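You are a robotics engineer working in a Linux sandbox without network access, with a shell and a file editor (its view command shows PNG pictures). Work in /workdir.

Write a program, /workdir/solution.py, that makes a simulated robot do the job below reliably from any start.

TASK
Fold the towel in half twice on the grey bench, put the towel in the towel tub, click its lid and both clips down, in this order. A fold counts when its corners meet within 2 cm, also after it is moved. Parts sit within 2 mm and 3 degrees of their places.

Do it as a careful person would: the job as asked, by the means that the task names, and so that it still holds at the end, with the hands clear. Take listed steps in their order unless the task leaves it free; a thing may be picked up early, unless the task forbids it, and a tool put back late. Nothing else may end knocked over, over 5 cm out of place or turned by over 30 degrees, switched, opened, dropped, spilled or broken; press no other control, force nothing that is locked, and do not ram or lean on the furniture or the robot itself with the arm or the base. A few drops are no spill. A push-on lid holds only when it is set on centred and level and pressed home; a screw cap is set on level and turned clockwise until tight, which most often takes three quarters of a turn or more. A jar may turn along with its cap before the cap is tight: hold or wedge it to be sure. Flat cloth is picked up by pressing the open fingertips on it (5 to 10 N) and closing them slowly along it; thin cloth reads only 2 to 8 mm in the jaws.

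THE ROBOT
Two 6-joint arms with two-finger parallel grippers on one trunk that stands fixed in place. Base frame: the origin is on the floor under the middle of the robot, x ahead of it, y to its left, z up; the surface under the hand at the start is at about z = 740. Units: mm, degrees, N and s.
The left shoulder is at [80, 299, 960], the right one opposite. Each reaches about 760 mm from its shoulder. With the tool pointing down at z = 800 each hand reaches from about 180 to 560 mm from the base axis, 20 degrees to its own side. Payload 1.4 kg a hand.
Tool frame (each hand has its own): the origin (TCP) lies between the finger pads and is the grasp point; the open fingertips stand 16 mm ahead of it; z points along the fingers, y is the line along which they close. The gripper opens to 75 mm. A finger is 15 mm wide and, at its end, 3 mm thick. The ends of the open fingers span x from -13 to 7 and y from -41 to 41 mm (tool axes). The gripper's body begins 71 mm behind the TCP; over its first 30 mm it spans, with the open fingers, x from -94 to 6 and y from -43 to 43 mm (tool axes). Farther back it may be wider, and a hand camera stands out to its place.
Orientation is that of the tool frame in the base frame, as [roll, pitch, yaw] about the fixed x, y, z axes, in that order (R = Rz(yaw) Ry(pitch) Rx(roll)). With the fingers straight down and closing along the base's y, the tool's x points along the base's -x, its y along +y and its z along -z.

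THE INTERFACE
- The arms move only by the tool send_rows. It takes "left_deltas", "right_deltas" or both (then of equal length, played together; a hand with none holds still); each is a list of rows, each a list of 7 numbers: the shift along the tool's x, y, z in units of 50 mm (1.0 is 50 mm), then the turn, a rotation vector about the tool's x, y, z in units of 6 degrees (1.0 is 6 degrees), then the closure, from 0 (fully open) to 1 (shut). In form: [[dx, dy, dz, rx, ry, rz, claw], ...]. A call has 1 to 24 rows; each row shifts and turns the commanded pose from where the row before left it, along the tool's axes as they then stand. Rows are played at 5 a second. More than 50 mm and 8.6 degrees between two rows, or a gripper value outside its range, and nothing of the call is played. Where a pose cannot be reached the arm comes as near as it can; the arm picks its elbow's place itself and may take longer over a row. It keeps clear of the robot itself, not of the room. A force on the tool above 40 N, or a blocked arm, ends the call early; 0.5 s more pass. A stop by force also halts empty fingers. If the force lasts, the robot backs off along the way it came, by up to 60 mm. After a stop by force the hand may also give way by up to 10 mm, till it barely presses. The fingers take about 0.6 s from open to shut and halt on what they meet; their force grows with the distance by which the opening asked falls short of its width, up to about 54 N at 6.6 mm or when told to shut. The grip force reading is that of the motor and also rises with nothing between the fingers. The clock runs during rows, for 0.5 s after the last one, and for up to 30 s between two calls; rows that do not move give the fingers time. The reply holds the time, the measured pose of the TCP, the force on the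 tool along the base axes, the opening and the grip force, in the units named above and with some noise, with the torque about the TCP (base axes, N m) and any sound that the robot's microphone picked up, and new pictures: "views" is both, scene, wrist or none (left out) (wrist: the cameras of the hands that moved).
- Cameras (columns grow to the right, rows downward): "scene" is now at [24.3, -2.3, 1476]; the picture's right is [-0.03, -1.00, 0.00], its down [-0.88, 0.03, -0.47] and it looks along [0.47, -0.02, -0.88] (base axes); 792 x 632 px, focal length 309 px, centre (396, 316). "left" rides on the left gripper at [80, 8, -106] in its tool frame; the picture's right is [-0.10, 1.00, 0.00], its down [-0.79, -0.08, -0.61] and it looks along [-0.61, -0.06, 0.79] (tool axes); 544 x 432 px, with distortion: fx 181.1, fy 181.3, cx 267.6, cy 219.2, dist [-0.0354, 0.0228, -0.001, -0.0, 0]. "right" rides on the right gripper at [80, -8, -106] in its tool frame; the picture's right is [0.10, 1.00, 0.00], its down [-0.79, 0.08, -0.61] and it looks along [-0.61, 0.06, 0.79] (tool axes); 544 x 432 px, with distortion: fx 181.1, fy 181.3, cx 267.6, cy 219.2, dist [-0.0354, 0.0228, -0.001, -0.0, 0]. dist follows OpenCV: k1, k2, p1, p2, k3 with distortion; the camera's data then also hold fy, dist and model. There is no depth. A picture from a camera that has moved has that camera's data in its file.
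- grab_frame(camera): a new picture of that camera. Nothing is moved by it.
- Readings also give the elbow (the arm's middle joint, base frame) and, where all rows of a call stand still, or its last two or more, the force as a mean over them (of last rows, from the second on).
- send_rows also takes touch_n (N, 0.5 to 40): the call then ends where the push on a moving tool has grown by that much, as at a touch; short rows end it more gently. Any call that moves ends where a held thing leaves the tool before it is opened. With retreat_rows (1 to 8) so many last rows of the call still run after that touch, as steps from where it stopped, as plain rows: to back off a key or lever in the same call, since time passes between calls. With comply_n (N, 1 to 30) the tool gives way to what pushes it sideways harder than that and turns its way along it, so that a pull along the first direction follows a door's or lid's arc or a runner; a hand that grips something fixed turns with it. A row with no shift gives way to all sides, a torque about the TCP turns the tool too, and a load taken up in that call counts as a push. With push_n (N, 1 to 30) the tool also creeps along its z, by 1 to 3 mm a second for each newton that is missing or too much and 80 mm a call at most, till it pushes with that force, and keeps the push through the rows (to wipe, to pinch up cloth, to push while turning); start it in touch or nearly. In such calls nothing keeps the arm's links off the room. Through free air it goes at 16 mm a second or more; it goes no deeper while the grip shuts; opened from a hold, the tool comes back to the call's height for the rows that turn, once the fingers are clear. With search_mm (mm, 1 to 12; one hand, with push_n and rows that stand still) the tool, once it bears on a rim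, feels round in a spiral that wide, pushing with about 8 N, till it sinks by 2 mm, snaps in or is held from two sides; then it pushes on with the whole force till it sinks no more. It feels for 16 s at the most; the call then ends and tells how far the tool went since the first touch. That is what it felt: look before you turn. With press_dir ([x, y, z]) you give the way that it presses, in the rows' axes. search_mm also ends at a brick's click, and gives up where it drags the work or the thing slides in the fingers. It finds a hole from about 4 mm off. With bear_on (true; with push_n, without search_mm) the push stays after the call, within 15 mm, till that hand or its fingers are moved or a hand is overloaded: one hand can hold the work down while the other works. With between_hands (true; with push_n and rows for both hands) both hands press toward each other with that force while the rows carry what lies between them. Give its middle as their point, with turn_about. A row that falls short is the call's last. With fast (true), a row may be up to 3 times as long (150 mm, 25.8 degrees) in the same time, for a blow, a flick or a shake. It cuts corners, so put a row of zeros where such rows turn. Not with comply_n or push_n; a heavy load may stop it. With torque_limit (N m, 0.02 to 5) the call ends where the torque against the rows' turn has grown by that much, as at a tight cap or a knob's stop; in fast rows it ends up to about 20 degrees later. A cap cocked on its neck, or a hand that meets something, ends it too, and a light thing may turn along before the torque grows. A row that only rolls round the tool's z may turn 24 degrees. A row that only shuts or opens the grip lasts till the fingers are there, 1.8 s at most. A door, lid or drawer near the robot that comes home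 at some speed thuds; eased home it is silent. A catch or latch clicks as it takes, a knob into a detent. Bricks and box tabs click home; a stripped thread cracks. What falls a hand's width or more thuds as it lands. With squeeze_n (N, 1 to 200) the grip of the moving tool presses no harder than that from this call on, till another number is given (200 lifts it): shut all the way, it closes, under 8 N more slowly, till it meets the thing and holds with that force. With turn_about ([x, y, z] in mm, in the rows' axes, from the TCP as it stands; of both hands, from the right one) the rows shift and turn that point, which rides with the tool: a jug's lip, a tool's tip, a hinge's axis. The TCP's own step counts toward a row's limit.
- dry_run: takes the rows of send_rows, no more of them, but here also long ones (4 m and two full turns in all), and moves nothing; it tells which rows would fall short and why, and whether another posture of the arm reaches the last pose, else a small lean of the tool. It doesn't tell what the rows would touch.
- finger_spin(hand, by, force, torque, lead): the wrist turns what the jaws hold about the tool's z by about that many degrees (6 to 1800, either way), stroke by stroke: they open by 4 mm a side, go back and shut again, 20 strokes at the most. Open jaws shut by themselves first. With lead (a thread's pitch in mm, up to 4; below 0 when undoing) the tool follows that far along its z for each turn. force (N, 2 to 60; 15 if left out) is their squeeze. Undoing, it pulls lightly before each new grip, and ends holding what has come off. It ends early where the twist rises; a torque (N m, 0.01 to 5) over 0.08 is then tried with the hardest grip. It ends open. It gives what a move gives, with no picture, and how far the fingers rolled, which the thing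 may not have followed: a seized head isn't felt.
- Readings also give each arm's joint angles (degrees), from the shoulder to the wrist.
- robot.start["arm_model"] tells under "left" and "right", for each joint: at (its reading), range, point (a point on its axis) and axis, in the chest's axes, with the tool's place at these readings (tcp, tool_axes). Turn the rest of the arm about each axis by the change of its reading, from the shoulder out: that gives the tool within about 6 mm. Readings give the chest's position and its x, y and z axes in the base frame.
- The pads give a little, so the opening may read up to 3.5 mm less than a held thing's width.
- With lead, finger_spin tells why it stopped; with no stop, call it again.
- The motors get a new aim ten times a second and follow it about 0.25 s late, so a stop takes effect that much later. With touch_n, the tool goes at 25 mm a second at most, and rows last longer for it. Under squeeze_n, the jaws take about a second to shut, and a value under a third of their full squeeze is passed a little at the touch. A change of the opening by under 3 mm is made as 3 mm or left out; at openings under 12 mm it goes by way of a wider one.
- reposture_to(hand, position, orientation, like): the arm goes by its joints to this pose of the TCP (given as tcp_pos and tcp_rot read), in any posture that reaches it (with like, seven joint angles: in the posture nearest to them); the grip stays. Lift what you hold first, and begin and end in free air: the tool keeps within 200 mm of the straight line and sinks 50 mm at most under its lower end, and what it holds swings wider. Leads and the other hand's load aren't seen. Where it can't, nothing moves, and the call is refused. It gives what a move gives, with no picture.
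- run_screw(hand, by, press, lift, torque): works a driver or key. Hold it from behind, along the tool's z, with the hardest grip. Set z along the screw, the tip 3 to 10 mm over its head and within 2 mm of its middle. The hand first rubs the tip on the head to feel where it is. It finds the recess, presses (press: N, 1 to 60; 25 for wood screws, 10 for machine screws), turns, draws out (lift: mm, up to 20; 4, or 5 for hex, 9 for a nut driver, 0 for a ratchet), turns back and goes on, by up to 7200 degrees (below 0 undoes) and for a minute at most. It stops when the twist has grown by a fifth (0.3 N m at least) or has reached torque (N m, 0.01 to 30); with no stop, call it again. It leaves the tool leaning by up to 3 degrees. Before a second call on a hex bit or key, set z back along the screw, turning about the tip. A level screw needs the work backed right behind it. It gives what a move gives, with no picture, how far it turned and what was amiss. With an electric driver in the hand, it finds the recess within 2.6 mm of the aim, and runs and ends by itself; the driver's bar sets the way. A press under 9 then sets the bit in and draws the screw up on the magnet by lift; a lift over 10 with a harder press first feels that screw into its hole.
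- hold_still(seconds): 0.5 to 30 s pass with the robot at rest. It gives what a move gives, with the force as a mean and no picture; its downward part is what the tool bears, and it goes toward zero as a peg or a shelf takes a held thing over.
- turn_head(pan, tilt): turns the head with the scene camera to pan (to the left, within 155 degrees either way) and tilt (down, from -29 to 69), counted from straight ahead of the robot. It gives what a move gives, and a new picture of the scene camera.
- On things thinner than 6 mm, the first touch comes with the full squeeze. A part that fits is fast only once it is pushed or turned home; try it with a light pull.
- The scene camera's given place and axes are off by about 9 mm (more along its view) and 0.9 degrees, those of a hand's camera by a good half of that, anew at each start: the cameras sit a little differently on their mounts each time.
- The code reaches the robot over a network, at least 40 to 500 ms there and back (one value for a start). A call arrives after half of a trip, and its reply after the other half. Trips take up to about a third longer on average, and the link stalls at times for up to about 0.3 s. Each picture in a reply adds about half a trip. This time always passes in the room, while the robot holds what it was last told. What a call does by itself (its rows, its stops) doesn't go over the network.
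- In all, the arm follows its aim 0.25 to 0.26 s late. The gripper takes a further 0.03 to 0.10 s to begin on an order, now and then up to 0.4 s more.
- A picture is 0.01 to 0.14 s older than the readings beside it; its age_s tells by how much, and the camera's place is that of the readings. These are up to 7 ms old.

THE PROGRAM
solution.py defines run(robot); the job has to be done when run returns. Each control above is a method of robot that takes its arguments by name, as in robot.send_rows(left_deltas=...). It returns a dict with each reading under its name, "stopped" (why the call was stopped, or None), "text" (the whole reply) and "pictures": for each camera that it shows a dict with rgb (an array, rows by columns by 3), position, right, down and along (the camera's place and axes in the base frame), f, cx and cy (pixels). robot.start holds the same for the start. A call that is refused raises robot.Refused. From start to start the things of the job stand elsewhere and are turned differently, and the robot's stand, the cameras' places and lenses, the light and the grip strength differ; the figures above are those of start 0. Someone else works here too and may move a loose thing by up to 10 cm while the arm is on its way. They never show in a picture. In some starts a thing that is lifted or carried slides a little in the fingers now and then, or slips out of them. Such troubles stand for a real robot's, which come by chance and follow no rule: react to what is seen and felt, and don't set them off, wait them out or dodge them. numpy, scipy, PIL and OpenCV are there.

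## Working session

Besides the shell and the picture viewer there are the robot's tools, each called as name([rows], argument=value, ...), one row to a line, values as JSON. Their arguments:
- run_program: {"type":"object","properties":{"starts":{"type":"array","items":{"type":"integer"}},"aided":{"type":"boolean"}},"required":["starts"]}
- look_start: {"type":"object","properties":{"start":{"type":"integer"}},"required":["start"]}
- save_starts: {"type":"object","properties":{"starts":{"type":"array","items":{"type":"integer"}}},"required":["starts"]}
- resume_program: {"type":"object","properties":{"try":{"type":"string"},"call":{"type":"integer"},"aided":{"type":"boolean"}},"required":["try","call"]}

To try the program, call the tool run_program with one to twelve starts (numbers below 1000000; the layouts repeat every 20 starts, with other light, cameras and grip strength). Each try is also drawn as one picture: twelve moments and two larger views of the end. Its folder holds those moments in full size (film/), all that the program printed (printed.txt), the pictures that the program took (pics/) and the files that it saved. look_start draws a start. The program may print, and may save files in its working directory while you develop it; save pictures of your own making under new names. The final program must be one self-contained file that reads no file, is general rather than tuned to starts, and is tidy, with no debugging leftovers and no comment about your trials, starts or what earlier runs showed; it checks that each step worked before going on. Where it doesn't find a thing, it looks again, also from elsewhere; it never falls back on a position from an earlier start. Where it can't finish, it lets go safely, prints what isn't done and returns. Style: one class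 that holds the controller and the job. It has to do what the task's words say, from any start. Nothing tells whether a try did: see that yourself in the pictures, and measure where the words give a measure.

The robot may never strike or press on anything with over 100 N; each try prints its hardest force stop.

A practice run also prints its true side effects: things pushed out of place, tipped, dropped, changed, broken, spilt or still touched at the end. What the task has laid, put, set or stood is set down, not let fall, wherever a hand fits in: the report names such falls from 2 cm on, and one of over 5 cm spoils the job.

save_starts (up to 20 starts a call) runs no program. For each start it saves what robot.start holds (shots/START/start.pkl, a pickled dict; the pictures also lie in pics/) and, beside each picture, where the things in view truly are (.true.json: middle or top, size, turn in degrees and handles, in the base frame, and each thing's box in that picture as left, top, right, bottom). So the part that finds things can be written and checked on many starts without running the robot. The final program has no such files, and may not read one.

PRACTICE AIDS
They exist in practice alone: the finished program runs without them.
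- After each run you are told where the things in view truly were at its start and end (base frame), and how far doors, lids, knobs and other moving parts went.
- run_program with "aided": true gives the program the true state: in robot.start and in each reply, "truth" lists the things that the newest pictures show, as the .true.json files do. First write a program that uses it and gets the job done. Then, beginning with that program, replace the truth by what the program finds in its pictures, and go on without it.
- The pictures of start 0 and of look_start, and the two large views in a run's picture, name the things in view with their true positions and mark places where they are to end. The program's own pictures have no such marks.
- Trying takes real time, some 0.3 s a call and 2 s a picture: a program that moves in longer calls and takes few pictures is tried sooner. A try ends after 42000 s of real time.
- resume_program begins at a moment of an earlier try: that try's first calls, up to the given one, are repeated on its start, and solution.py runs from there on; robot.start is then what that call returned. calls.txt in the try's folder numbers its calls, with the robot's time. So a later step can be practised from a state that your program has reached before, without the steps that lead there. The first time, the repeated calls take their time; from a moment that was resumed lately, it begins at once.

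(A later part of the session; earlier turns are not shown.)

```bash
cd /workdir/dev; cat job.py
```

```text
    # ---- Finding things ----

    def find_lid(self, view, height=0.0):
        outlines = self.outlines(view, "blue", height + 10)
        if not outlines or not 0.6 < area(outlines[0]) / (LID_SIZE[0] * LID_SIZE[1]) < 1.4:
            return False
        centre, _, yaw = cv2.minAreaRect(np.float32(outlines[0][:, :2]))
        cam, yellow = self.camera(view), tint(view["image"], "yellow").clip(0, 1)
        clips = np.array([(side * x, y, 0) for side in (-1, 1) for x in range(110, 155, 4) for y in (-20, 0, 20)])
        yaw = max((yaw, yaw + 90), key=lambda a: sample(
            yellow, project(cam, clips @ turned(Z * a).T + over(centre, height + 12))).sum())
        self.suppose("lid", (*centre, height, 0, 0, yaw))
        return self.refine(view, ("lid",), (4, 2, 2))

    def find_tub(self, view):
        """Find the clear tub by its thin pale rim."""
        cell, half = 2.5, 64
        grey = cv2.GaussianBlur(view["image"].min(2), (0, 0), 0.6)
        palest = np.clip((grey / cv2.dilate(grey + 1, np.ones((11, 11))) - 0.8) / 0.12, 0, 1) * (grey > 90)
        thin = np.clip(grey - cv2.GaussianBlur(grey, (0, 0), 1.6), 0, 8) * palest
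        grid = np.stack(np.broadcast_arrays(*np.ogrid[150:1000:cell, -450:750:cell], BENCH + TUB_HEIGHT), -1)
        plan = sample(thin, project(self.camera(view), grid)).astype(np.float32)
        best, place = 1.2, None
        for yaw in np.arange(-45, 135, 2.0):
            ring = (rounded_rectangle(*TUB_RIM)[0] @ turned(Z * yaw).T)[:, 1::-1] / cell + half
            shape = cv2.polylines(np.zeros((2 * half + 1,) * 2, np.uint8), [np.int32(ring * 16)], True, 255, 1, cv2.LINE_AA, 4)
            shape = shape.astype(np.float32) / float(shape.sum())
            _, score, _, (j, i) = cv2.minMaxLoc(cv2.filter2D(plan, -1, shape - cv2.GaussianBlur(shape, (0, 0), 3)))
            if score > best:
                best, place = score, np.r_[grid[i, j, :2], yaw]
        if place is None:
            return False
        self.suppose("tub", place)
        return self.refine(view, ("tub",), (3, 2, 1.5), 0.25)

    def find_towel(self, view):
        """Keep the towel's outline in this picture, also as a landmark for the hands' cameras."""
        found = patches(view, "green")
        if not found:
            return False
        outline = ndimage.gaussian_filter1d(found[0].astype(float), 3, axis=0, mode="wrap")
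        chosen = np.linspace(1, len(outline) - 2, 90).astype(int)
        normals = unit(outline[chosen + 1] - outline[chosen - 1])[:, ::-1] * [-1, 1]
        pixels, good = colour_edges(view, outline[chosen], normals, 2, "green")
        self.tracing = view, pixels[good], normals[good]
        return good.sum() > 10

    def look_for(self, *things):
        """Find these things with the head's camera, turning the head where one is not seen."""
        ahead = np.array(self.robot.start["head pan, tilt"], float)
        for k, turn in enumerate(((0, 0), (20, -8), (-20, -8), (0, 6), (0, -16))):
            if k:
                pan, tilt = np.clip(ahead + turn, (-150, 0), (150, 68)).tolist()
                self.reply = self.robot.turn_head(pan=pan, tilt=tilt)
            view = self.view("scene")
            things = [name for name in things if not getattr(self, "find_" + name)(view)]
            if not things:
                return
        raise RuntimeError("cannot find the " + " or the ".join(things))

    def find_bench_end(self, view, near):
        """Find the bench's right end, to the right of a point on its top, as the line where the picture turns dark."""
        cam, offsets = self.camera(view), np.arange(-10, 180.0)
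        shade = np.log(cv2.GaussianBlur(view["image"].min(2), (0, 0), 0.7) + 10)
        best, bench = 0.05, None
        for yaw in np.arange(-10, 10.1, 0.25):
            grid = near + np.linspace(-140, 140, 29)[:, None, None] * toward(yaw) + offsets[:, None] * toward(yaw - 90)
            drop = -ndimage.gaussian_filter1d(sample(shade, project(cam, grid)), 1.2, axis=1, order=1)
            (offset,), (strength,) = peak(np.sort(drop, 0)[:20].mean(0, keepdims=True), offsets, 3)
            if strength > best:
                beyond = max(0, (cam["p"] - near) @ toward(yaw - 90) - offset)
                side_face = beyond * BENCH_THICKNESS / (cam["p"][2] - BENCH)
                best, bench = strength, (near + toward(yaw - 90) * (offset - side_face), yaw)
        self.bench = bench or self.bench
        return self.bench is not None

    def spot(self, x, inset, height=0.0):
        """The point so far ahead of the robot and so far in from the bench's right end."""
        end, yaw = self.bench
        return over(end + toward(yaw) * (x - end[0]) + toward(yaw + 90) * inset, height)

    def place_of(self, points):
        """The reverse of spot."""
        end, yaw = self.bench
        return (points - end) @ turned(Z * yaw) + X * end[0]

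    def see_towel(self, view, height=2.0):
        """All of the towel's outline that a picture shows; the fingertips' place where it shows none."""
        return np.concatenate(self.outlines(view, "green", height) or [[over(view["p"], height)]])

    def towel_end(self, view, near, outward):
        """The middle and the width of the towel's end that faces the heading `outward`, near a point."""
        outline = self.see_towel(view)
        end = near + toward(outward) * extent(outline, near, outward, 100)[1]
        low, high = extent(outline, end - toward(outward) * 45, outward + 90, 40)
        return over(end + toward(outward + 90) * (low + high) / 2, 1), high - low

    def survey(self):
        """Find everything, and learn how the cameras and the arms are off from seeing it three ways."""
        first_views = [self.view(hand, self.robot.start["pictures"][hand]) for hand in HANDS]
        self.park(*HANDS)
        self.look_for("lid", "tub", "towel")
        for view in first_views:
            self.refine(view, ("lid", "towel"), (40, 25, 15, 8, 4, 2), 0.1)
        self.homes = dict(lid=self.lid_pose(), tub=self.tub_pose())

    # ---- The towel ----

    def pinch(self, **points):
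        """Press the open fingertips on the cloth and close them slowly."""
        self.move(15, **{hand: [dict(p=p + Z * 12), dict(p=p + Z * 5), dict(p=p), dict(force=-Z * PINCH_FORCE)]
                         for hand, p in points.items()})
        widest = max(self.aim[hand]["opening"] for hand in points)
        openings = np.linspace(widest, 0, int(widest / 8 + 1.9))[1:]
        self.move(**{hand: [dict(p=p + Z * 0.6 * (1 - k % 2), opening=opening) for k, opening in enumerate(openings)]
                     for hand, p in points.items()})

    def smooth(self, hand, middle, width, yaw):
        """Draw a wrinkle out of one side of the towel by dragging its near or its far hem outward."""
        outward = toward(yaw) * (1 if middle[0] < 440 else -1)
        p = middle + outward * (width / 2 - 25) + toward(yaw - 90 * SIDE[hand]) * 110
        R = self.attitude(hand, [p + outward * 50 + Z * 50, p + Z * 70], yaw)
        self.travel(**{hand: dict(p=p + Z * 70, R=R, opening=FULL_OPENING)})
        self.move(12, **{hand: [dict(p=p + Z * 10), dict(p=p), dict(force=-Z * 3), dict(force=outward * 2.5 - Z * 3),
                                dict(p=p + outward * 32), dict(force=NO_FORCE), dict(p=p + outward * 32 + Z * 30)]})
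        return outward * 22

    def pinch_midline(self):
        """Pinch up the towel half way along its left and its right side. False where that did not work."""
        corners = corners_of(self.see_towel(self.tracing[0]), 0)
        middles = {"right": over(corners[:2].mean(0), 1), "left": over(corners[2:].mean(0), 1)}
        if area(corners) < 0.75 * TOWEL[0] * TOWEL[1]:
            return False

        def aimed():
            yaw = heading(middles["left"] - middles["right"]) - 90
            return yaw, {hand: middles[hand] + toward(yaw - 90 * SIDE[hand]) * PINCH_INSET[hand] for hand in HANDS}

        for look in range(4):
            yaw, points = aimed()
            self.travel(**{hand: dict(p=p + Z * 50, R=self.attitude(hand, [p, p + Z * 90], yaw - 90 * SIDE[hand]),
                                      opening=PINCH_OPENING) for hand, p in points.items()})
            views = {hand: self.view(hand) for hand in HANDS}
            if look == 0 and not all(self.refine(view, ("towel",), (25, 15, 8, 4, 2), 0.15) for view in views.values()):
                return False
            widths = {}
            for hand, view in views.items():
                middles[hand], widths[hand] = self.towel_end(view, points[hand], yaw + 90 * SIDE[hand])
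            if not all(width > TOWEL[0] - 60 for width in widths.values()):
                return False
            hand = min(HANDS, key=widths.get)
            if widths[hand] < TOWEL[0] - 8 and look < 3:
                shift = self.smooth(hand, middles[hand], widths[hand], yaw)
                middles = {hand: middle + shift for hand, middle in middles.items()}
            elif max(np.linalg.norm(aimed()[1][hand] - points[hand]) for hand in HANDS) < 15:
                break
        if not self.find_bench_end(views["right"], over(middles["right"], 0)):
            return False
        yaw, points = aimed()
        self.pinch(**points)
        for hand in HANDS:
            middle, width = self.towel_end(self.view(hand), points[hand], yaw + 90 * SIDE[hand])
            off_centre = (self.pose(hand)[0] - middle) @ toward(yaw)
            if not (self.opening(hand) > EMPTY and abs(off_centre) < 6 and width > TOWEL[0] - PINCH_OPENING):
                return False
        return True

    def first_fold(self):
        """Lift the towel by its midline, so that its halves hang together, and lay it down as a strip.

        The strip's right end is left over the bench's end, where it can later be taken by its faces."""
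        for _ in range(5):
            if self.pinch_midline():
                break
            self.release(*HANDS, opening=55)
            self.park(*HANDS)
            self.look_for("towel")
        else:
            raise RuntimeError("cannot pinch up the middle of the towel")
        tips = {hand: self.place_of(self.pose(hand)[0]) for hand in HANDS}
        insets = {"right": PINCH_INSET["right"] - OVERHANG}
        insets["left"] = insets["right"] + np.linalg.norm(tips["left"] - tips["right"])
        start = max(295, self.homes["lid"][0][0] - LID_SIZE[1] / 2)

        def at(hand, x, height, inset=None):
            p = self.spot(x, insets[hand] if inset is None else inset, height)
            return self.waypoint(hand, p, self.bench[1] - 90 * SIDE[hand])

        self.move(20, hold=1, **{hand: [dict(force=NO_FORCE), at(hand, x, 90, inset), at(hand, x - 25, 150, inset),
                                        at(hand, start, 155)] for hand, (x, inset, _) in tips.items()})
        self.move(14, **{hand: [at(hand, start + x, height) for x, height in ((15, 133), (65, 108), (163, 10), (173, 8))]
                         for hand in HANDS})
        self.move(15, hold=1, **{hand: [dict(opening=30), {}, at(hand, start + 203, 14), at(hand, start + 203, 60)]
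                                 for hand in HANDS})
        for hand in HANDS:
            near = self.spot(start + 110, insets[hand])
            self.strip[hand], width = self.towel_end(self.view(hand), near, self.bench[1] + 90 * SIDE[hand])
            if not abs(width - TOWEL[0] / 2) < 25:
                raise RuntimeError("the halves of the towel do not lie on each other")

    def second_fold(self):
        """Take both layers at the strip's left end and lay them on its right end."""
        self.travel(left=dict(p=np.array([300, 330, 920.0]), R=facing(0, 15), opening=FULL_OPENING))
        for attempt in range(4):
            if self.fold_strip(HEM_DEPTH + 5 * attempt):
                break
        else:
            raise RuntimeError("cannot take up both layers of the towel")
        self.see_packet()
        if not (np.ptp(self.packet, axis=1) < np.array(TOWEL) / 2 + 28).all():
            raise RuntimeError("the corners of the towel do not meet")

    def fold_strip(self, depth):
        yaw = heading(self.strip["left"] - self.strip["right"]) - 90
        ahead, left, opening = toward(yaw), toward(yaw + 90), depth + 9
        p = self.strip["left"] - left * (depth - opening / 2)
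        self.travel(right=dict(p=p + Z * 50, R=self.attitude("right", [p, p + Z * 50], yaw), opening=opening))
        outline = self.see_towel(self.view("right"))
        p = p + left * (extent(outline, p, yaw + 90, 60)[1] - depth + opening / 2)
        p = p + ahead * (extent(outline, p - left * 10, yaw, 30)[0] + TOWEL[0] / 4)
        if np.isnan(p).any():
            return False
        self.pinch(right=p)
        p = over(self.pose("right")[0], 0)
        flap = np.clip((corners_of(self.see_towel(self.view("right")), yaw)[3] - p) @ left, 20, depth)

        def arc(goal, *angles):
            radius = np.linalg.norm(goal - p) / 2
            return [self.waypoint("right", (p + goal) / 2 + (p - goal) / 2 * toward(angle)[0]
                                  + Z * (11 + 0.8 * radius * toward(angle)[1]), yaw, 0, FOLD_ROLL * angle / 180)
                    for angle in angles]

        goal = p - left * (TOWEL[1] - 2 * flap - 20)
        if self.opening("right") > 3.5:
            self.move(18, hold=1, right=[dict(force=NO_FORCE)] + arc(goal, 15, 40, 65, 90, 115))
            if self.opening("right") < 3:
                self.move(18, right=arc(goal, 90, 65, 40, 15, 0))
        if self.opening("right") < 3 or self.aim["right"]["force"].any():
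            self.move(12, right=[dict(force=NO_FORCE), dict(p=p + Z * 10, opening=36), {}, dict(p=p + left * 20 + Z * 25)])
            return False
        goal = over(corners_of(self.see_towel(self.view("right"), 0), yaw)[0] + ahead * TOWEL[0] / 4 + left * (flap + 5), 0)
        self.move(12, right=arc(goal, 140, 160, 180))
        past = goal - left * (flap + 28)
        self.move(12, right=[dict(opening=36), {}, {}, dict(p=past + Z * 16), dict(p=past + Z * 70)])
        self.packet = self.place_of(goal + left * (TOWEL[1] / 4 - flap))[:2, None] + np.outer(TOWEL, (-0.25, 0.25))
        return True

    def see_packet(self):
        """Measure from where to where the folded towel reaches, ahead and in from the bench's end."""
        x, inset = self.packet.mean(1)
        self.travel(right={**self.waypoint("right", self.spot(x + 20, inset, 110), self.bench[1]), "opening": FULL_OPENING})
        outline = self.place_of(self.see_towel(self.view("right"), 6))[:, :2]
        self.packet = np.c_[outline.min(0), outline.max(0)]

    def take_packet(self):
        """Grip all four layers by their faces where they overhang the bench, and let the towel hang."""
        x, yaw = self.packet[0, 0] + PACKET_GRIP, self.bench[1]
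        inset, height = -4.0, 2.0
        for _ in range(4):
            p = self.spot(x, inset, height)
            outside = self.spot(x, inset - 32, height)
            R = self.attitude("right", [p, outside], yaw, 15, 55)
            self.move(35, 8, right=[dict(p=outside + Z * 60, R=R, opening=FULL_OPENING), dict(p=outside)])
            self.move(10, right=[dict(p=p - Z * 2), {}] + [dict(p=p - Z * opening / 30, opening=opening) for opening in range(60, -1, -12)]
                      + [{}])
            if 3 < self.opening("right") < 12:
                break
            inset, height = (inset - 7, height) if self.opening("right") > 12 else (inset + 3, height - 3)
            self.move(10, right=[dict(opening=FULL_OPENING), {}, dict(p=outside)])
        else:
            raise RuntimeError("cannot grip all layers of the folded towel")
        self.drape = self.packet[1, 1] - self.place_of(self.pose("right")[0])[1]
        self.drape_tilt = np.degrees(np.arcsin(R[:, 2] @ toward(yaw)))
        if not self.move(18, right=[self.waypoint("right", self.spot(x, inset, height), yaw, self.drape_tilt, roll)
                                    for inset, height, roll in ((0, 25, 50), (22, 80, 25), (90, 155, 0), (120, self.drape + 30, 0),
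                                                                (90, self.drape + 85, 0))]):
            raise RuntimeError("the towel slipped from the fingers")

    def lay_packet(self):
        """Set the hanging towel's fold down at one end of the tub and draw the rest down toward the other."""
        rim, R = self.tub_pose()
        lengthwise = wrapped(heading(R[:, 0]) - 45, 180) + 45
        side = 1 if lengthwise > 45 else -1
        yaw = lengthwise - 90 * side

        def at(along, height, roll=0):
            p = over(rim + toward(lengthwise) * along + toward(yaw) * (PACKET_GRIP - 70), height)
            choices = [facing(yaw, self.drape_tilt, side * angle) for angle in np.arange(roll, 50, 5)]
            return dict(p=p, R=next((R for R in choices if self.reaches("right", p, R)), choices[-1]))

        drape, end = self.drape, 105 - self.drape
        self.move(22, 6, hold=2, right=at(55, drape + 85))
        if not self.move(14, right=[at(65, drape + 42), at(102, drape + 22), at(100, drape + 10), at(42, drape - 28),
                                    at(end + 6, 24, LAY_ROLL), at(end, 13, LAY_ROLL)]):
            raise RuntimeError("the towel slipped from the fingers")
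        self.move(12, right=[dict(opening=16), dict(opening=30), {}, at(end - 8, 30, LAY_ROLL), at(end - 14, 60, LAY_ROLL),
                             at(end - 14, 100, LAY_ROLL)])

    # ---- The tub ----

    def take_tub(self):
        """Grip the tub's left wall."""
        for _ in range(4):
            for height in (100, 0):
                rim, R = self.tub_pose()
                yaw = wrapped(heading(R[:, 0]), 90)
                half = np.abs(toward(yaw + 90) @ R[:, :2]) @ TUB_RIM[:2] / 2
                p = rim + toward(yaw + 90) * half - toward(yaw) * 30 - Z * 24
                R = self.attitude("left", [p, p + Z * 100], yaw, 15)
                if height:
                    self.travel(left=dict(p=p + Z * height - toward(yaw + 90) * 60, R=R, opening=45))
                else:
                    self.move(20, hold=1, left=[dict(p=p + Z * 50, R=R), dict(p=p + Z * 10), dict(p=p), {}, dict(opening=0)])
                    self.suppose("tub", self.state[self.slots["tub"]], (3, 3, 2))
                if not self.refine(self.view("left"), ("tub",), (14, 8, 4, 2), 0.25):
                    break
            else:
                return
            self.release("left")
            self.park("left")
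            self.look_for("tub", "lid")
        raise RuntimeError("cannot grip the tub")

    def fetch_tub(self):
        """Slide the held tub round the lid to where both hands reach it."""
        (rim, R), (lid, lid_R), (tip, hand_R) = self.tub_pose(), self.lid_pose(), self.pose("left")
        turn = turned(Z * wrapped(self.bench[1] - heading(R[:, 0]), 90))
        half = np.abs(turned(Z * -self.bench[1]) @ turn @ R)[:2, :2] @ (CLIP_PIVOT[0], TUB_RIM[1] / 2 + 2)
        ends = [(a * x, b * y, 0) for a in (-1, 1) for b in (-1, 1) for x, y in (CLIP_END, np.array(LID_SIZE[:2]) / 2)]
        taken = self.place_of(ends @ lid_R.T + lid)
        x, inset, _ = self.place_of(rim)
        lane = max(x - 8, min(x + 8, taken[:, 0].max() + half[0] + 8))
        goal = (max(380, self.homes["lid"][0][0] + 10),
                max(half[1] + 10, min(taken[:, 1].min() - half[1] - 20, self.place_of(Y * -30)[1])))
        self.move(18, 4, hold=1, left=[dict(p=self.spot(*place, TUB_HEIGHT) + turn @ (tip - rim), R=turn @ hand_R)
                                       for place in ((lane, inset - 50), (lane, goal[1]), goal)])
        new_tip, new_R = self.pose("left")
        turn = turned(Z * turn_of(new_R @ hand_R.T)[2])
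        self.suppose("tub", (*(new_tip + turn @ (rim - tip))[:2], heading(turn @ R[:, 0])), (8, 8, 4))
        self.release("left", opening=30, lift=100)
        seen = self.refine(self.view("left"), ("tub",), (18, 10, 4, 2), 0.3)
        self.park("left")
        if not (seen and self.refine(self.view("scene"), ("tub",), (3, 2, 1.5))):
            self.look_for("tub")

    def pack(self):
        self.park("left")
        self.look_for("tub", "lid")
        self.take_tub()
        self.take_packet()
        self.fetch_tub()
        self.lay_packet()
        self.park("right")
        view = self.view("scene")
        self.suppose("tub", self.state[self.slots["tub"]], (6, 6, 3))
        if not self.refine(view, ("tub",), (4, 2, 1.5), 0.35):
            self.look_for("tub")
        rim, R = self.tub_pose()
        if not (np.abs((self.see_towel(view, 12) - rim) @ R)[:, :2] < np.array(TUB_RIM[:2]) / 2 + 8).all():
            raise RuntimeError("the towel does not lie inside the tub")

    # ---- The lid ----

    def lid_turn(self, R):
        """The turn, mostly none or a quarter to the left, that brings the lid in line with these axes."""
        return wrapped(heading(R[:, 0]) - heading(self.lid_pose()[1][:, 0]) - 45, 180) + 45

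    def take_handle(self, yaw, goal, goal_R):
        """Grip the lid's handle with the hand's heading nearest to yaw, tilted so that it can bring it to the goal."""
        there = self.attitude("left", [over(goal, SEAT + HANDLE_GRIP + 30)], yaw + self.lid_turn(goal_R), 20)
        tilt = np.degrees(np.arccos(-there[2, 2]))
        for height in (110, 0):
            lid, lid_R = self.lid_pose()
            quarters = round((yaw - heading(lid_R[:, 0])) / 90)
            p, R = lid + lid_R[:, 2] * HANDLE_GRIP, lid_R @ facing(90 * quarters, tilt)
            if height:
                self.travel(left=dict(p=p + Z * height, R=R, opening=FULL_OPENING if quarters % 2 else 45))
                if not self.refine(self.view("left"), ("lid",), (14, 8, 4, 2)):
                    return False
        self.move(20, left=[dict(p=p + Z * 35, R=R), dict(p=p + Z * 10), dict(p=p), {}, {}, dict(opening=0)])
        tip, R = self.pose("left")
        self.grip = R.T @ (lid - tip), R.T @ lid_R
        if self.opening("left") > 10 and self.see_held_lid("left"):
            return np.linalg.norm(self.grip[0]) < HANDLE_GRIP + 8
        return False

    def see_held_lid(self, *cameras):
        """Measure how the lid sits in the hand."""
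        tip, hand_R = self.pose("left")
        p, R = tip + hand_R @ self.grip[0], hand_R @ self.grip[1]
        yaw = heading(R[:, 0])
        self.suppose("lid", (*(p - Z * BENCH), *turn_of(R @ turned(-Z * yaw))[:2], yaw), (4, 4, 3, 2, 2, 2))
        shares = [self.refine(self.view(name), ("lid",), (4, 2, 2) if name == "scene" else (24, 14, 8, 4, 2), 0.15)
                  for name in cameras]
        p, R = self.lid_pose()
        self.grip, self.held = (hand_R.T @ (p - tip), hand_R.T @ R), (p, R, self.aim["left"])
        return any(shares)

    def carry_lid(self, p, R):
        """The waypoint that brings the held lid from where it was last seen to this pose."""
        lid, lid_R, aim = self.held
        return dict(p=p + R @ lid_R.T @ (aim["p"] - lid), R=R @ lid_R.T @ aim["R"])

    def set_lid(self):
        """Carry the held lid over the tub, centre it by sight, and press it on. True where it snapped home."""
        rim, R = self.tub_pose()
        seat, (lid, lid_R) = over(rim, SEAT), self.lid_pose()
        R = turned(Z * (heading(lid_R[:, 0]) + self.lid_turn(R)))
        if not self.move(20, 6, hold=2, left=[self.carry_lid(over(lid, SEAT + 35), turned(Z * heading(lid_R[:, 0]))),
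                                              self.carry_lid(seat + Z * 35, R), self.carry_lid(seat + Z * 25, R)]):
            return False
        for height in (17, 15):
            if not (self.see_held_lid("left", "scene") and self.move(8, hold=1, left=self.carry_lid(seat + Z * height, R))):
                return False
        self.heard = ""
        self.move(4, left=[self.carry_lid(seat, R), dict(force=-Z * 2)])
        for radius in (6, 12):
            if "snap" not in self.heard:
                self.move(left=[self.carry_lid(seat + toward(angle) * radius, R) for angle in range(0, 400, 40)]
                          + [self.carry_lid(seat, R)])
        for force in (12, 25):
            self.move(left=dict(force=-Z * force))
            if "snap" in self.heard:
                break
        self.move(left=dict(force=-Z))
        return self.see_held_lid("left", "scene") and "snap" in self.heard

    def put_lid_on(self):
        for _ in range(6):
            rest = self.lid_pose()
            if self.take_handle(-90, *self.tub_pose()):
                if self.set_lid():
                    return
                if self.opening("left") > 10:
                    lid, R = self.lid_pose()
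                    self.move(20, 6, left=[self.carry_lid(over(lid, SEAT + 35), R),
                                           self.carry_lid(over(rest[0], SEAT + 35), rest[1]), self.carry_lid(*rest)])
            self.release("left")
            self.park("left")
            self.look_for("lid", "tub")
        raise RuntimeError("the lid does not snap onto the tub")

    def slide_tub(self, yaw, *places):
        """Slide the closed tub by its handle through these places, turning it to yaw on the way to the first."""
        R = turned(Z * yaw)
        self.move(14, 5, hold=1, left=[self.carry_lid(over(place, SEAT), R) for place in places])
        self.see_held_lid("left")
        self.release("left", lift=110)
        return self.see_closed_lid()

    def see_closed_lid(self):
        x, y, *_, yaw = self.state[self.slots["lid"]]
        self.suppose("lid", (x, y, SEAT, 0, 0, yaw), (8, 8, 0.1, 0.05, 0.05, 4))
        return self.refine(self.view("left"), ("lid",), (20, 10, 4, 2))

    def close_clip(self, side, force):
        """Sweep a clip down with one fingertip, bear on the lid with the other, and squeeze. True where it clicked."""
        lid, R = self.lid_pose()
        yaw, opening, roll = wrapped(heading(R[:, 0]) + 90, 180), 58.0, -30.0 * side
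        outward = toward(yaw + 90 * side)
        pivot = lid + outward * CLIP_PIVOT[0] + Z * CLIP_PIVOT[1] - facing(yaw, 0, roll)[:, 1] * side * opening / 2
        points = [pivot + outward * out + Z * up for out, up in ((22, 55), (22, 15), (22, -4), (18, -15), (11, -23))]
        R = self.attitude("left", points, yaw, 10, roll)
        self.heard = ""
        self.move(30, 8, left=[dict(p=points[0] + Z * 20, R=R, opening=opening), dict(p=points[0])])
        self.move(6, left=[dict(p=p) for p in points[1:]] + [dict(force=-Z * force)])
        for squeeze in (8, 14, 20, 26):
            if "click" not in self.heard:
                self.move(left=[dict(opening=opening - squeeze, p=points[-1] + Z * 0.5 * (k % 2)) for k in range(3)])
        self.move(30, 8, hold=1, left=[dict(opening=opening + 10), {}, dict(force=NO_FORCE), dict(p=points[0]),
                                       self.waypoint("left", lid + Z * 130, yaw, 20)])
        self.see_closed_lid()
        return "click" in self.heard

    def close_clips(self):
        """Bring the tub to where the left hand reaches both clips, with a clip to either side, and close them."""
        (lid, R), (x, y, _) = self.lid_pose(), self.homes["lid"][0]
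        yaw = heading(R[:, 0])
        self.slide_tub(yaw + wrapped(self.bench[1] + 135 - yaw, 180) - 45, (max(410, x + 40), min(y - 50, 200)))
        for side in (-1, 1):
            if not any(self.close_clip(side, force) for force in (16, 20, 24)):
                raise RuntimeError("a clip does not click down")

    def return_tub(self):
        """Slide the closed tub back to where it stood, a finger's width short of the wall."""
        (home, R), lid = self.homes["tub"], self.lid_pose()[0]
        home, turn = home - toward(self.bench[1]) * 10, self.lid_turn(R)
        if self.take_handle(-turn, home, R):
            self.slide_tub(heading(self.lid_pose()[1][:, 0]) + turn, (home[0] - 70, lid[1]), (home[0] - 20, home[1]), home)
        else:
            self.release("left")

    # ---- The job ----

    def give_up(self):
        """Set down whatever is held, let go, and take the hands away."""
        for hand in HANDS:
            try:
                if self.aim[hand]["opening"] == 0 and self.opening(hand) > EMPTY:
                    tip = self.pose(hand)[0]
                    self.move(15, **{hand: dict(p=over(tip, min(tip[2] - BENCH, 30)), force=NO_FORCE)})
                self.release(hand)
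                self.park(hand)
            except (RuntimeError, self.robot.Refused) as trouble:
                print(f"The {hand} hand could not be taken away: {trouble}")

    def run(self):
        steps = [("find the things", self.survey), ("fold the towel once", self.first_fold),
                 ("fold it again", self.second_fold), ("put it in the tub", self.pack),
                 ("click the lid on", self.put_lid_on), ("click both clips down", self.close_clips),
                 ("slide the tub back", self.return_tub)]
        for k, (_, step) in enumerate(steps):
            try:
                step()
            except (RuntimeError, self.robot.Refused) as trouble:
                print(f"Stopped: {trouble}. Not done: {', '.join(name for name, _ in steps[k:])}.")
                self.give_up()
                return
        self.park(*HANDS)
        print("The towel lies folded in the tub, and the lid and both clips are down.")


def run(robot):
    TowelPacker(robot).run()
```

```bash
cd /workdir/dev; cat mk.sh v1.py dbg.py sm.py ed.py off.py; ls ../runs | tail -30
```

```text
cd /workdir/dev
if [ -z "$1" ]; then cat core.py job.py > ../solution.py; else cat core.py job.py dbg.py arm0.py ids.py $@ > ../solution.py; fi; python3 -m py_compile ../solution.py; date
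def variant(b):
    global OVERHANG
    Exp.EXTRA={'take_packet':['right'],'lay_packet':['right'],'fold_strip':['right']}
    OVERHANG={1:26,7:26,13:26,18:26,9:38,17:38}.get(which(b),32)


import pickle,time,builtins,traceback,sys
np.set_printoptions(precision=1,suppress=True,linewidth=200)
def log(*a):
    with open('log.txt','a') as f: builtins.print(*a,file=f)
def print(*a): log('PRINT',*a); builtins.print(*a)
def short(v):
    if isinstance(v,dict): return v.get('name') or '{'+' '.join(k+':'+short(x) for k,x in v.items())+'}'
    if isinstance(v,(tuple,list)): return '('+' '.join(map(short,v))+')'
    if isinstance(v,np.ndarray): return short(v.tolist()) if v.size<13 else 'arr'
    if isinstance(v,(float,np.floating)): return '%.2f'%v if abs(v)<1 else '%.1f'%v if abs(v)<30 else '%.0f'%v
    return str(v)
class Rec:
    def __init__(s,r): s.r=r; s.start=dict(r.start); s.start.setdefault('arm_model',ARM0); s.Refused=r.Refused; s.log=[('start',{},s.start)]; s.truth={}; s.note(s.start)
    def note(s,r):
        for x in r.get('truth') or []: s.truth[x['name']]=x
    def __getattr__(s,n):
        def f(**k):
            r=getattr(s.r,n)(**k); s.log.append((n,k,r)); s.note(r)
            e=[l[:150].replace('; the commanded pose is now the measured one','').replace(', approached as far as the arm can','') for l in r['text'].split('\n') if not l.startswith(('left_','right_','chest','t:','head','stops so')) and 'joints allow' not in l]
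            if any(e) and n!='grab_frame': log('   >>',len(s.log)-1,e)
            return r
        return f
class Exp(TowelPacker):
    EXTRA={}
    def __init__(s,robot):
        super().__init__(Rec(robot)); s.t0=time.time(); s.snaps={}; s.last={}
    def tell(s):
        T=s.robot.truth; o={}
        if 'towel' in T:
            c=np.array(T['towel']['own_corners']); d=lambda i,j:int(np.linalg.norm(c[i]-c[j]))
            o['tw']='d %d %d %d %d x%d c0%s c3%s top %d'%(d(0,1),d(3,2),d(0,3),d(1,2),max(d(0,2),d(1,3)),short(c[0]),short(c[3]),T['towel']['top_z'])
        if 'towel tub' in T: t=T['towel tub']; o['tub']='tub'+short(t['centre']+[t['yaw'],t['tilt']])
        if all(k in T for k in('towel tub','blue tub lid','left tub clip','right tub clip')):
            l,a,c=[T[k] for k in('blue tub lid','left tub clip','right tub clip')]; m=(np.array(a['pivot'])+c['pivot'])/2; r=m-[*t['centre'][:2],799]
            o['lid']=('lid-tub'+short([*r,wrapped(l['yaw']-t['yaw'],180),l['tilt']]) if np.linalg.norm(r)<60 else 'lid'+short([*m,l['yaw'],l['tilt']]))+' clips %.0f %.0f'%(a['now'],c['now'])
        out=[v for k,v in o.items() if s.last.get(k)!=v]; s.last=o; return ' '.join(out)
    def move(s,*a,**k):
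        r=super().move(*a,**k); f=sys._getframe(1); hs=[h for h in HANDS if h in k]
        while f.f_code.co_name in('travel','g'): f=f.f_back
        name=f.f_code.co_name
        for c in s.EXTRA.get(name,()): s.robot.grab_frame(camera=c)
        s.snaps[len(s.robot.log)-1]=pickle.dumps({k:v for k,v in s.__dict__.items() if k not in('robot','reply','snaps','tracing','t0','last')})
        log('#%d t%.0f r%.0f %s'%(len(s.robot.log)-1,s.reply['t'],time.time()-s.t0,name),'' if r else 'LOST',*['%s%s e%.0f o%.1f'%(h[0],short(s.pose(h)[0]-Z*740),np.linalg.norm(s.pose(h)[0]-s.aim[h]['p']),s.opening(h)) for h in hs],'|',s.tell())
        return r
def wrap(n,show):
    def g(s,*a,**k):
        r=getattr(TowelPacker,n)(s,*a,**k); log('   ',n,show(s,a,r)); return r
    setattr(Exp,n,g)
wrap('refine',lambda s,a,r:short((a[0],a[1],r))+''.join(short(s.state[s.slots[t]]) for t in a[1] if t!='towel'))
wrap('towel_end',lambda s,a,r:short((a[0],r)))
wrap('find_bench_end',lambda s,a,r:short(s.bench))
wrap('see_packet',lambda s,a,r:short(s.packet)+short(np.ptp(s.packet,axis=1)))
wrap('take_packet',lambda s,a,r:short((s.drape,s.drape_tilt)))
def run(robot):
    b=Exp(robot)
    try:
        variant(b); b.run()
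        if b.robot.truth: b.robot.grab_frame(camera='scene'); b.last={}; log('END',b.tell())
    except Exception: print(traceback.format_exc())
    finally: b.save()
Exp.save=lambda s:pickle.dump((s.robot.log,s.snaps),open('log.pkl','wb'))
# one compact line per run: sequence of steps with fold distances
import sys,re,glob
for d in sorted(glob.glob(f'/workdir/runs/{sys.argv[1]}_start*'),key=lambda d:int(d.split('start')[1])):
    if sys.argv[2:] and d.split('start')[1] not in sys.argv[2:]: continue
    seq=[]; dd=''; r=0
    for l in open(d+'/log.txt'):
        m=re.match(r'#(\d+) t\d+ r(\d+) (\w+)',l)
        if m:
            r=m[2]; x=re.search(r'\| d (\d+ \d+ \d+ \d+ x\d+)',l); n=m[3]
            if n in('park','release','pinch'): n=seq[-1][0] if seq else n
            if not seq or seq[-1][0]!=n: seq.append([n,0,'',''])
            seq[-1][1]+=1
            if x: seq[-1][2]=x[1]
            if 'LOST' in l: seq[-1][3]+='!LOST'
        elif '>>' in l and seq: seq[-1][3]+=''.join('!'+k for k in('reach','blocked','thud','force') if k in l)
    print(d.split('start')[1],'r'+r,' '.join('%s×%d%s%s'%(n,k,'[%s]'%x if x and n not in('smooth','pinch_midline') else '',e) for n,k,x,e in seq[1:]))
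class Ed:
    def __init__(s,f): s.f='/workdir/dev/'+f; s.s=open(s.f).read()
    def rep(s,a,b,n=1):
        assert a in s.s,a
        s.s=s.s.replace(a,b,n); return s
    def cut(s,a,b,new=''):
        i=s.s.index(a); j=s.s.index(b,i+1) if b else len(s.s); s.s=s.s[:i]+new+s.s[j:]; return s
    def save(s): open(s.f,'w').write(s.s)
import pickle,numpy as np,sys,importlib.util
np.set_printoptions(precision=1,suppress=True,linewidth=200)
def load(path):
    sp=importlib.util.spec_from_file_location('sol',path); S=importlib.util.module_from_spec(sp); sp.loader.exec_module(S); return S
class Run:
    def __init__(s,S,d):
        s.L,s.snaps=pickle.load(open(f'/workdir/runs/{d}/log.pkl','rb')); s.start=s.L[0][2]; s.Refused=Exception; s.b=S.TowelPacker(s)
    def at(s,i):
        s.b.reply=next(r for n,_,r in s.L[i::-1] if n!='grab_frame')
    def view(s,i,name=None):
        s.at(i); P=s.L[i][2]['pictures']; name=name or list(P)[0]; return s.b.view(name,P[name])
    def truth(s,i,name):
        return next(x for _,_,r in s.L[i::-1] for x in r.get('truth') or [] if x['name']==name)
    def corners(s,i): return np.array(s.truth(i,'towel')['own_corners'])
010_start7
010_start8
011_start0
011_start1
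011_start12
011_start15
011_start3
011_start5
011_start7
011_start9
012_start0
012_start1
012_start12
012_start16
012_start20
012_start21
012_start24
012_start26
012_start32
012_start36
012_start4
012_start6
013_start0
013_start1
013_start12
013_start15
013_start17
013_start18
013_start2
013_start7
```

```bash
cd /workdir/dev; python3 sm.py 013; echo; cat ../runs/013_start1/log.txt | cut -c1-230 | head -120
```

```text
0 r1513 pinch_midline×1 smooth×2 pinch_midline×3 first_fold×3[9 5 342 342 x346] second_fold×1 fold_strip×6[7 12 6 20 x17] see_packet×2 take_tub×2 take_packet×3[32 13 17 51 x46] fetch_tub×3[31 12 16 51 x45] lay_packet×4[12 6 8 19 x17] take_handle×2 set_lid×3!LOST take_handle×2 set_lid×6[12 6 8 19 x17] slide_tub×2[12 6 8 18 x17] close_clip×13[13 6 7 18 x16] take_handle×2[13 5 7 18 x16] slide_tub×3[12 5 7 18 x16]
1 r1771 pinch_midline×1 smooth×2 pinch_midline×11 smooth×2 pinch_midline×6 smooth×2 pinch_midline×3 first_fold×3[8 8 358 351 x355] second_fold×1 fold_strip×6[12 29 9 32 x24] see_packet×2 take_tub×2 take_packet×3[15 48 31 63 x58] fetch_tub×3[16 47 31 63 x56] lay_packet×4[57 13 5 47 x60] take_handle×2 set_lid×6[56 13 5 47 x60] slide_tub×2[57 13 5 47 x60] close_clip×11[58 13 5 48 x61] take_handle×2[59 13 5 49 x62] slide_tub×3[58 14 6 48 x62]
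2 r1275 pinch_midline×1 smooth×2 pinch_midline×3 first_fold×3[6 7 341 344 x346] second_fold×1 fold_strip×6[5 12 7 18 x17] see_packet×2 take_tub×2 take_packet×3[12 17 20 42 x35] fetch_tub×3[11 16 20 40 x34] lay_packet×4[7 5 4 8 x8] take_handle×2 set_lid×7[6 5 4 9 x8] slide_tub×2[7 6 4 9 x9] close_clip×11[6 6 4 9 x9] take_handle×2[6 6 4 9 x9] slide_tub×3[6 5 5 9 x9]
7 r1568 pinch_midline×1 smooth×2 pinch_midline×6 smooth×2 pinch_midline×3 first_fold×3[7 6 355 355 x356] second_fold×1 fold_strip×6[25 16 8 33 x28] see_packet×2 take_tub×2 take_packet×3[32 12 6 38 x38] fetch_tub×3[33 12 6 39 x39] lay_packet×4[18 11 9 16 x16] take_handle×2 set_lid×6[17 11 9 15 x15] slide_tub×2[17 11 9 15 x15] close_clip×12[17 10 9 15 x15] take_handle×2 slide_tub×3[17 10 9 15 x14]
12 r1286 pinch_midline×1 smooth×2 pinch_midline×3 first_fold×3[6 6 341 343 x346] second_fold×1 fold_strip×6[5 12 13 21 x19] see_packet×2 take_tub×2 take_packet×3[70 14 22 87 x79] fetch_tub×3[70 14 23 86 x79] lay_packet×4[4 2 10 10 x10] take_handle×2 set_lid×6[4 2 10 10 x10] slide_tub×2[5 2 10 10 x10] close_clip×11[5 2 11 11 x12] take_handle×2[5 2 10 11 x11] slide_tub×3[4 2 10 11 x11]
15 r1085 pinch_midline×1 smooth×2 pinch_midline×6 smooth×2 pinch_midline×6 smooth×2 pinch_midline×3 first_fold×3[7 7 342 342 x347] second_fold×1 fold_strip×6[5 19 9 28 x27] see_packet×2 take_tub×20
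17 r1161 pinch_midline×1 smooth×2 pinch_midline×3 first_fold×3[6 9 340 339 x343] second_fold×1 fold_strip×6[5 14 72 76 x78] see_packet×2[6 14 72 76 x78] take_tub×6 take_packet×3[21 71 177 173 x193] fetch_tub×3[22 71 177 162 x183] lay_packet×8[54 8 72 129 x126]
18 r815 pinch_midline×1 smooth×2 pinch_midline×3 first_fold×3[8 10 345 345 x350] second_fold×1 fold_strip×6[8 16 9 20 x20] see_packet×2 take_tub×20

#1 t4 r15 park  l(260 561 241) e1 o75.0 r(260 -561 241) e2 o75.0 | d 280 295 353 351 x456 c0(247 -282 743) c3(243 71 741) top 764 tub(600 241 769 -95 0) lid(336 254 750 -92 0) clips 100 100
    refine (scene (lid) 0.84)(335 258 0.00 -0.00 0.00 89)
    refine (scene (tub) 0.47)(601 251 86)
    refine (left (lid towel) 0.81)(334 252 0.00 -0.00 0.00 89)
    refine (right (lid towel) 0.91)(335 254 0.00 -0.01 0.00 89)
#3 t12 r44 pinch_midline  l(392 36 52) e3 o40.0 r(394 -244 52) e2 o39.1 | 
    refine (left (towel) 0.50)
    refine (right (towel) 0.50)
    towel_end (left ((393 74 741) 294))
    towel_end (right ((393 -283 741) 277))
#6 t16 r61 smooth  r(505 -172 73) e2 o75.0 | 
#7 t20 r103 smooth  r(535 -171 26.4) e5 o75.0 | d 294 295 353 357 x463 c0(271 -296 743) c3(253 57 741) top 747
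#8 t24 r115 pinch_midline  l(414 43 53) e2 o40.0 r(415 -242 51) e1 o40.0 | 
    towel_end (left ((407 71 741) 301))
    towel_end (right ((423 -289 741) 295))
    find_bench_end ((423 -300 740) 0.75)
#11 t27 r140 pinch  l(410 41 2.1) e2 o40.0 r(422 -246 2.3) e3 o40.0 | 
#12 t30 r182 pinch  l(408 42 2.3) e1 o2.2 r(422 -248 2.3) e2 o1.9 | d 264 250 358 359 x444 c0(287 -296 744) c3(270 62 741) top 765
    towel_end (left ((399 75 741) 259))
#14 t38 r261 release  l(409 43 77) e5 o55.2 r(419 -250 79) e3 o55.2 | d 296 289 356 354 x461 c0(275 -294 744) c3(259 62 741) top 749
#15 t43 r277 park  l(260 560 242) e2 o55.2 r(260 -559 240) e1 o55.2 | 
#17 t48 r294 pinch_midline  l(410 38 53) e2 o40.3 r(428 -242 54) e3 o40.0 | 
    refine (left (towel) 0.53)
    refine (right (towel) 0.54)
    towel_end (left ((406 68 741) 293))
    towel_end (right ((429 -288 741) 296))
    find_bench_end ((430 -301 740) 0.50)
#20 t51 r315 pinch  l(408 37 1.9) e1 o40.3 r(428 -246 2.0) e2 o40.0 | d 296 289 356 354 x461 c0(275 -294 744) c3(259 62 741) top 748
#21 t58 r394 pinch  l(407 37 1.6) e1 o2.2 r(427 -247 2.2) e1 o1.9 | d 266 235 357 357 x437 c0(294 -294 744) c3(276 63 741) top 759
    towel_end (left ((397 72 741) 244))
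#23 t62 r427 release  l(408 39 77) e5 o54.6 r(425 -248 80) e3 o55.2 | d 295 273 354 356 x459 c0(285 -294 744) c3(263 60 741) top 753
#24 t67 r436 park  l(261 560 240) e1 o54.6 r(260 -561 241) e2 o55.2 | 
#26 t72 r447 pinch_midline  l(406 38 53) e2 o39.7 r(436 -240 53) e3 o40.3 | 
    refine (left (towel) 0.53)
    refine (right (towel) 0.52)
    towel_end (left ((403 71 741) 282))
    towel_end (right ((439 -288 741) 295))
#29 t77 r458 smooth  l(531 -25.8 74) e3 o75.0 | 
#30 t81 r481 smooth  l(561 -21.6 26.7) e5 o75.0 | d 296 284 354 355 x460 c0(313 -288 744) c3(294 66 741) top 751
#31 t86 r491 pinch_midline  l(428 45 54) e3 o40.0 r(457 -246 53) e2 o40.3 | 
    towel_end (left ((437 77 741) 290))
    towel_end (right ((468 -282 741) 297))
    find_bench_end ((468 -301 740) 0.50)
#34 t88 r504 pinch  l(439 45 1.3) e2 o40.0 r(466 -242 2.5) e2 o40.3 | d 296 284 354 355 x460 c0(313 -288 744) c3(294 66 741) top 748
#35 t95 r566 pinch  l(441 45 1.5) e2 o2.5 r(466 -243 2.6) e2 o1.9 | d 266 234 356 356 x439 c0(333 -289 744) c3(308 67 741) top 763
    towel_end (left ((429 79 741) 242))
#37 t98 r590 release  l(439 48 78) e4 o55.2 r(464 -244 80) e3 o54.6 | d 295 273 352 354 x457 c0(320 -289 744) c3(291 62 741) top 756
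#38 t104 r599 park  l(260 560 241) e1 o55.2 r(260 -561 240) e1 o54.6 | 
#40 t109 r610 pinch_midline  l(433 42 52) e3 o40.3 r(470 -232 54) e4 o39.7 | 
    refine (left (towel) 0.51)
    refine (right (towel) 0.53)
    towel_end (left ((430 77 741) 280))
    towel_end (right ((474 -280 741) 294))
#43 t114 r620 smooth  l(557 -19.8 76) e6 o75.0 | 
#44 t118 r636 smooth  l(587 -12.5 25.9) e6 o75.0 | d 295 285 352 356 x461 c0(347 -283 744) c3(318 68 741) top 755
#45 t123 r645 pinch_midline  l(457 49 52) e2 o39.7 r(491 -237 53) e2 o39.7 | 
    towel_end (left ((461 84 741) 291))
    towel_end (right ((501 -273 741) 297))
    find_bench_end ((501 -301 740) 0.25)
#48 t125 r657 pinch  l(464 52 1.0) e2 o39.7 r(499 -233 2.8) e3 o39.7 | d 295 285 352 356 x461 c0(347 -283 744) c3(318 68 741) top 751
#49 t133 r722 pinch  l(465 52 1.1) e2 o2.2 r(497 -234 2.9) e1 o1.9 | d 262 256 357 357 x444 c0(366 -285 744) c3(332 71 741) top 764
    towel_end (left ((461 84 741) 259))
    towel_end (right ((501 -272 741) 263))
#52 t139 r767 first_fold  l(293 -0.13 152) e3 o2.2 r(296 -288 155) e2 o1.9 | d 13 12 354 351 x354 c0(288 -323 758) c3(292 31 754) top 907
#53 t143 r800 first_fold  l(466 -1.4 10.7) e3 o2.2 r(468 -286 10.4) e2 o1.9 | d 9 7 358 350 x355 c0(331 -325 739) c3(333 33 742) top 763
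#54 t146 r820 first_fold  l(495 -0.63 55) e5 o30.1 r(497 -287 57) e4 o30.1 | d 8 8 358 351 x355 c0(330 -324 738) c3(334 34 742) top 756
    towel_end (left ((407 35 741) 147))
    towel_end (right ((403 -327 741) 148))
#57 t151 r829 second_fold  l(303 332 180) e4 o75.0 | 
#59 t155 r838 fold_strip  r(409 15.4 52) e3 o56.1 | 
#61 t158 r848 pinch  r(410 12.8 4.2) e4 o55.8 | d 8 7 358 351 x355 c0(330 -324 738) c3(335 34 742) top 756
   >> 62 ['stopped in row 6 (right hand): the held thing left the tool']
#63 t162 r890 pinch  r(408 10.6 4.5) e4 o4.0 | d 8 7 353 346 x353 c0(326 -304 746) c3(353 48 741) top 763
#66 t167 r938 fold_strip  r(407 -176 100) e6 o4.0 | d 7 10 183 176 x186 c0(327 -304 746) c3(342 -151 846) top 868
#69 t171 r982 fold_strip  r(405 -267 8.2) e3 o4.0 | d 7 14 50 61 x61 c0(327 -303 746) c3(335 -254 756) top 780
#71 t175 r1019 fold_strip  r(404 -330 64) e6 o36.0 | d 12 29 9 32 x24 c0(326 -322 719) c3(331 -326 712) top 761
#72 t177 r1027 see_packet  r(427 -213 111) e2 o75.0 | 
    see_packet ((332 486) (-28.9 139))(154 168)
#74 t180 r1033 park  l(265 561 237) e5 o75.0 | 
    refine (scene (tub) 0.46)(601 249 86)
    refine (scene (lid) 0.83)(337 257 -0.00 -0.00 0.00 89)
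#76 t184 r1044 take_tub  l(575 302 128) e6 o44.6 | 
    refine (left (tub) 0.71)(598 252 86)
#78 t188 r1056 take_tub  l(580 365 37) e6 o2.8 | tub(599 240 769 -95 0)
    refine (left (tub) 0.27)(596 251 84)
#81 t191 r1073 take_packet  r(393 -338 0.62) e2 o75.0 | 
#83 t200 r1169 take_packet  r(396 -307 5.4) e5 o6.5 | d 14 30 23 49 x42 c0(340 -319 715) c3(354 -336 724) top 767 tub(599 241 769 -95 0)
#85 t204 r1219 take_packet  r(392 -211 224) e6 o5.0 | d 15 48 31 63 x58 c0(331 -232 949) c3(347 -242 974) top 997
    take_packet (144 15.0)
#87 t211 r1286 fetch_tub  l(359 76 39) e8 o2.8 | d 16 48 30 63 x56 c0(331 -232 950) c3(347 -242 974) top 997 tub(386 -36 769 -89 0)
#88 t214 r1303 release  l(353 81 133) e6 o29.8 | d 16 48 30 63 x57 c0(331 -232 950) c3(347 -242 974) top 997
    refine (left (tub) 0.79)(387 -31 92)
#90 t218 r1330 park  l(266 561 243) e7 o29.8 | d 16 47 31 63 x56 c0(331 -232 950) c3(347 -242 975) top 997
    refine (scene (tub) 0.87)(387 -32 92)
#93 t221 r1360 lay_packet  r(374 23.5 226) e4 o5.0 | d 15 44 31 61 x54 c0(318 -2.0 949) c3(335 -13.0 973) top 998
#95 t227 r1415 lay_packet  r(387 -63 21.4) e15 o5.0 | d 23 22 24 42 x40 c0(334 -97 747) c3(352 -105 762) top 792
#97 t230 r1437 lay_packet  r(379 -88 93) e7 o29.8 | d 57 13 5 47 x60 c0(329 -117 747) c3(330 -120 751) top 776
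#98 t233 r1446 park  r(260 -560 237) e3 o29.8 | 
    refine (scene (tub) 0.91)(386 -32 92)
#100 t239 r1458 take_handle  l(338 262 132) e6 o44.6 | 
    refine (left (lid) 0.62)(334 258 -0.01 0.00 0.00 89)
#102 t242 r1468 take_handle  l(337 260 20.6) e4 o15.5 | lid(340 254 750 -92 0) clips 100 100
    refine (left (lid) 0.54)(336 258 -0.22 0.37 -0.09 89)
#104 t247 r1492 set_lid  l(382 -29.3 92) e5 o15.5 | lid-tub(-3.5 3.5 20.5 0.00 1) clips 100 100
    refine (left (lid) 0.46)(382 -31 71 0.52 0.16 92)
    refine (scene (lid) 0.47)(382 -30 70 0.68 0.50 92)
#107 t249 r1501 set_lid  l(385 -32 87) e6 o15.5 | lid-tub(-1.5 1.0 15.0 0.00 0) clips 100 100
    refine (left (lid) 0.46)(384 -33 66 0.04 -0.13 92)
    refine (scene (lid) 0.50)(384 -33 66 0.25 0.12 92)
#110 t250 r1509 set_lid  l(386 -30 85) e6 o15.5 | lid-tub(-1.5 1.0 14.0 0.00 0) clips 100 100
   >> 111 ['heard: snap']
#111 t252 r1518 set_lid  l(387 -31 71) e5 o15.5 | d 57 13 5 47 x60 c0(329 -118 747) c3(330 -121 751) top 776 lid-tub(-0.50 0.00 0.50 0.00 0) clips 100 100
#112 t253 r1527 set_lid  l(386 -29.8 69) e7 o15.5 | 
#113 t255 r1539 set_lid  l(387 -31 72) e5 o15.5 | d 56 13 5 47 x60 c0(329 -117 747) c3(330 -121 751) top 776
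    refine (left (lid) 0.54)(387 -32 51 -0.38 -0.15 92)
    refine (scene (lid) 0.54)(386 -33 50 -0.16 0.01 92)
#116 t260 r1564 slide_tub  l(412 200 70) e4 o15.5 | d 57 13 5 47 x60 c0(355 112 747) c3(356 109 751) top 776 tub(414 191 769 -91 0) lid-tub(0.50 0.00 0.50 0.00 0) clips 100 100
    refine (left (lid) 0.54)(412 198 49 0.14 -0.14 90)
#118 t263 r1577 release  l(413 199 179) e4 o75.0 | tub(415 191 769 -91 0) lid-tub(-0.50 0.00 0.00 0.00 0) clips 100 100
    refine (left (lid) 0.61)(412 197 49 0.00 -0.00 90)
```

```bash
cd /workdir; ls runs/013_start1/pics | tr '\n' ' '; ls runs/013_start1 runs/013_start1/film; cat dev/mont.py; cat runs/013_start1/printed.txt
```

```text
000_left.json 000_left.png 000_right.json 000_right.png 000_scene.json 000_scene.png 002_scene.json 002_scene.png 005_left.json 005_left.png 006_right.json 006_right.png 011_left.json 011_left.png 012_right.json 012_right.png 016_left.json 016_left.png 021_scene.json 021_scene.png 024_left.json 024_left.png 025_right.json 025_right.png 029_left.json 029_left.png 033_scene.json 033_scene.png 036_left.json 036_left.png 037_right.json 037_right.png 042_left.json 042_left.png 043_right.json 043_right.png 048_left.json 048_left.png 052_scene.json 052_scene.png 054_left.json 054_left.png 055_right.json 055_right.png 061_left.json 061_left.png 062_right.json 062_right.png 067_left.json 067_left.png 068_right.json 068_right.png 073_left.json 073_left.png 074_right.json 074_right.png 078_right.json 078_right.png 079_right.json 079_right.png 084_right.json 084_right.png 086_right.json 086_right.png 087_right.json 087_right.png 090_right.json 090_right.png 092_right.json 092_right.png 094_right.json 094_right.png 096_scene.json 096_scene.png 098_left.json 098_left.png 100_left.json 100_left.png 103_right.json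 103_right.png 105_right.json 105_right.png 108_right.json 108_right.png 112_left.json 112_left.png 115_scene.json 115_scene.png 117_right.json 117_right.png 119_right.json 119_right.png 122_right.json 122_right.png 124_scene.json 124_scene.png 126_left.json 126_left.png 128_left.json 128_left.png 131_left.json 131_left.png 132_scene.json 132_scene.png 134_left.json 134_left.png 135_scene.json 135_scene.png 140_left.json 140_left.png 141_scene.json 141_scene.png 143_left.json 143_left.png 145_left.json 145_left.png 152_left.json 152_left.png 160_left.json 160_left.png 162_left.json 162_left.png 164_left.json 164_left.png 167_left.json 167_left.png 169_left.json 169_left.png 171_scene.json 171_scene.png runs/013_start1:
calls.txt
film
film.png
log.pkl
log.txt
pics
printed.txt
solution.py

runs/013_start1/film:
00_0s.png
01_27s.png
02_43s.png
03_67s.png
04_95s.png
05_118s.png
06_143s.png
07_180s.png
08_218s.png
09_248s.png
10_271s.png
11_311s.png
import sys
from PIL import Image, ImageDraw
# usage: mont.py out cols scale file[:l,t,r,b] ...
out,cols,sc=sys.argv[1],int(sys.argv[2]),float(sys.argv[3]); ims=[]
for a in sys.argv[4:]:
    f,*c=a.split(':'); im=Image.open(f).convert('RGB')
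    if c: im=im.crop(tuple(map(int,c[0].split(','))))
    k=sc if len(c)<2 else float(c[1])
    im=im.resize((int(im.width*k),int(im.height*k)),Image.BICUBIC); ImageDraw.Draw(im).text((3,3),f.split('/')[-1],fill='red'); ims.append(im)
w=max(i.width for i in ims);h=max(i.height for i in ims)
W=Image.new('RGB',(w*cols,h*((len(ims)+cols-1)//cols)))
for i,im in enumerate(ims): W.paste(im,(i%cols*w,i//cols*h))
W.save(out)
The towel lies folded in the tub, and the lid and both clips are down.
```

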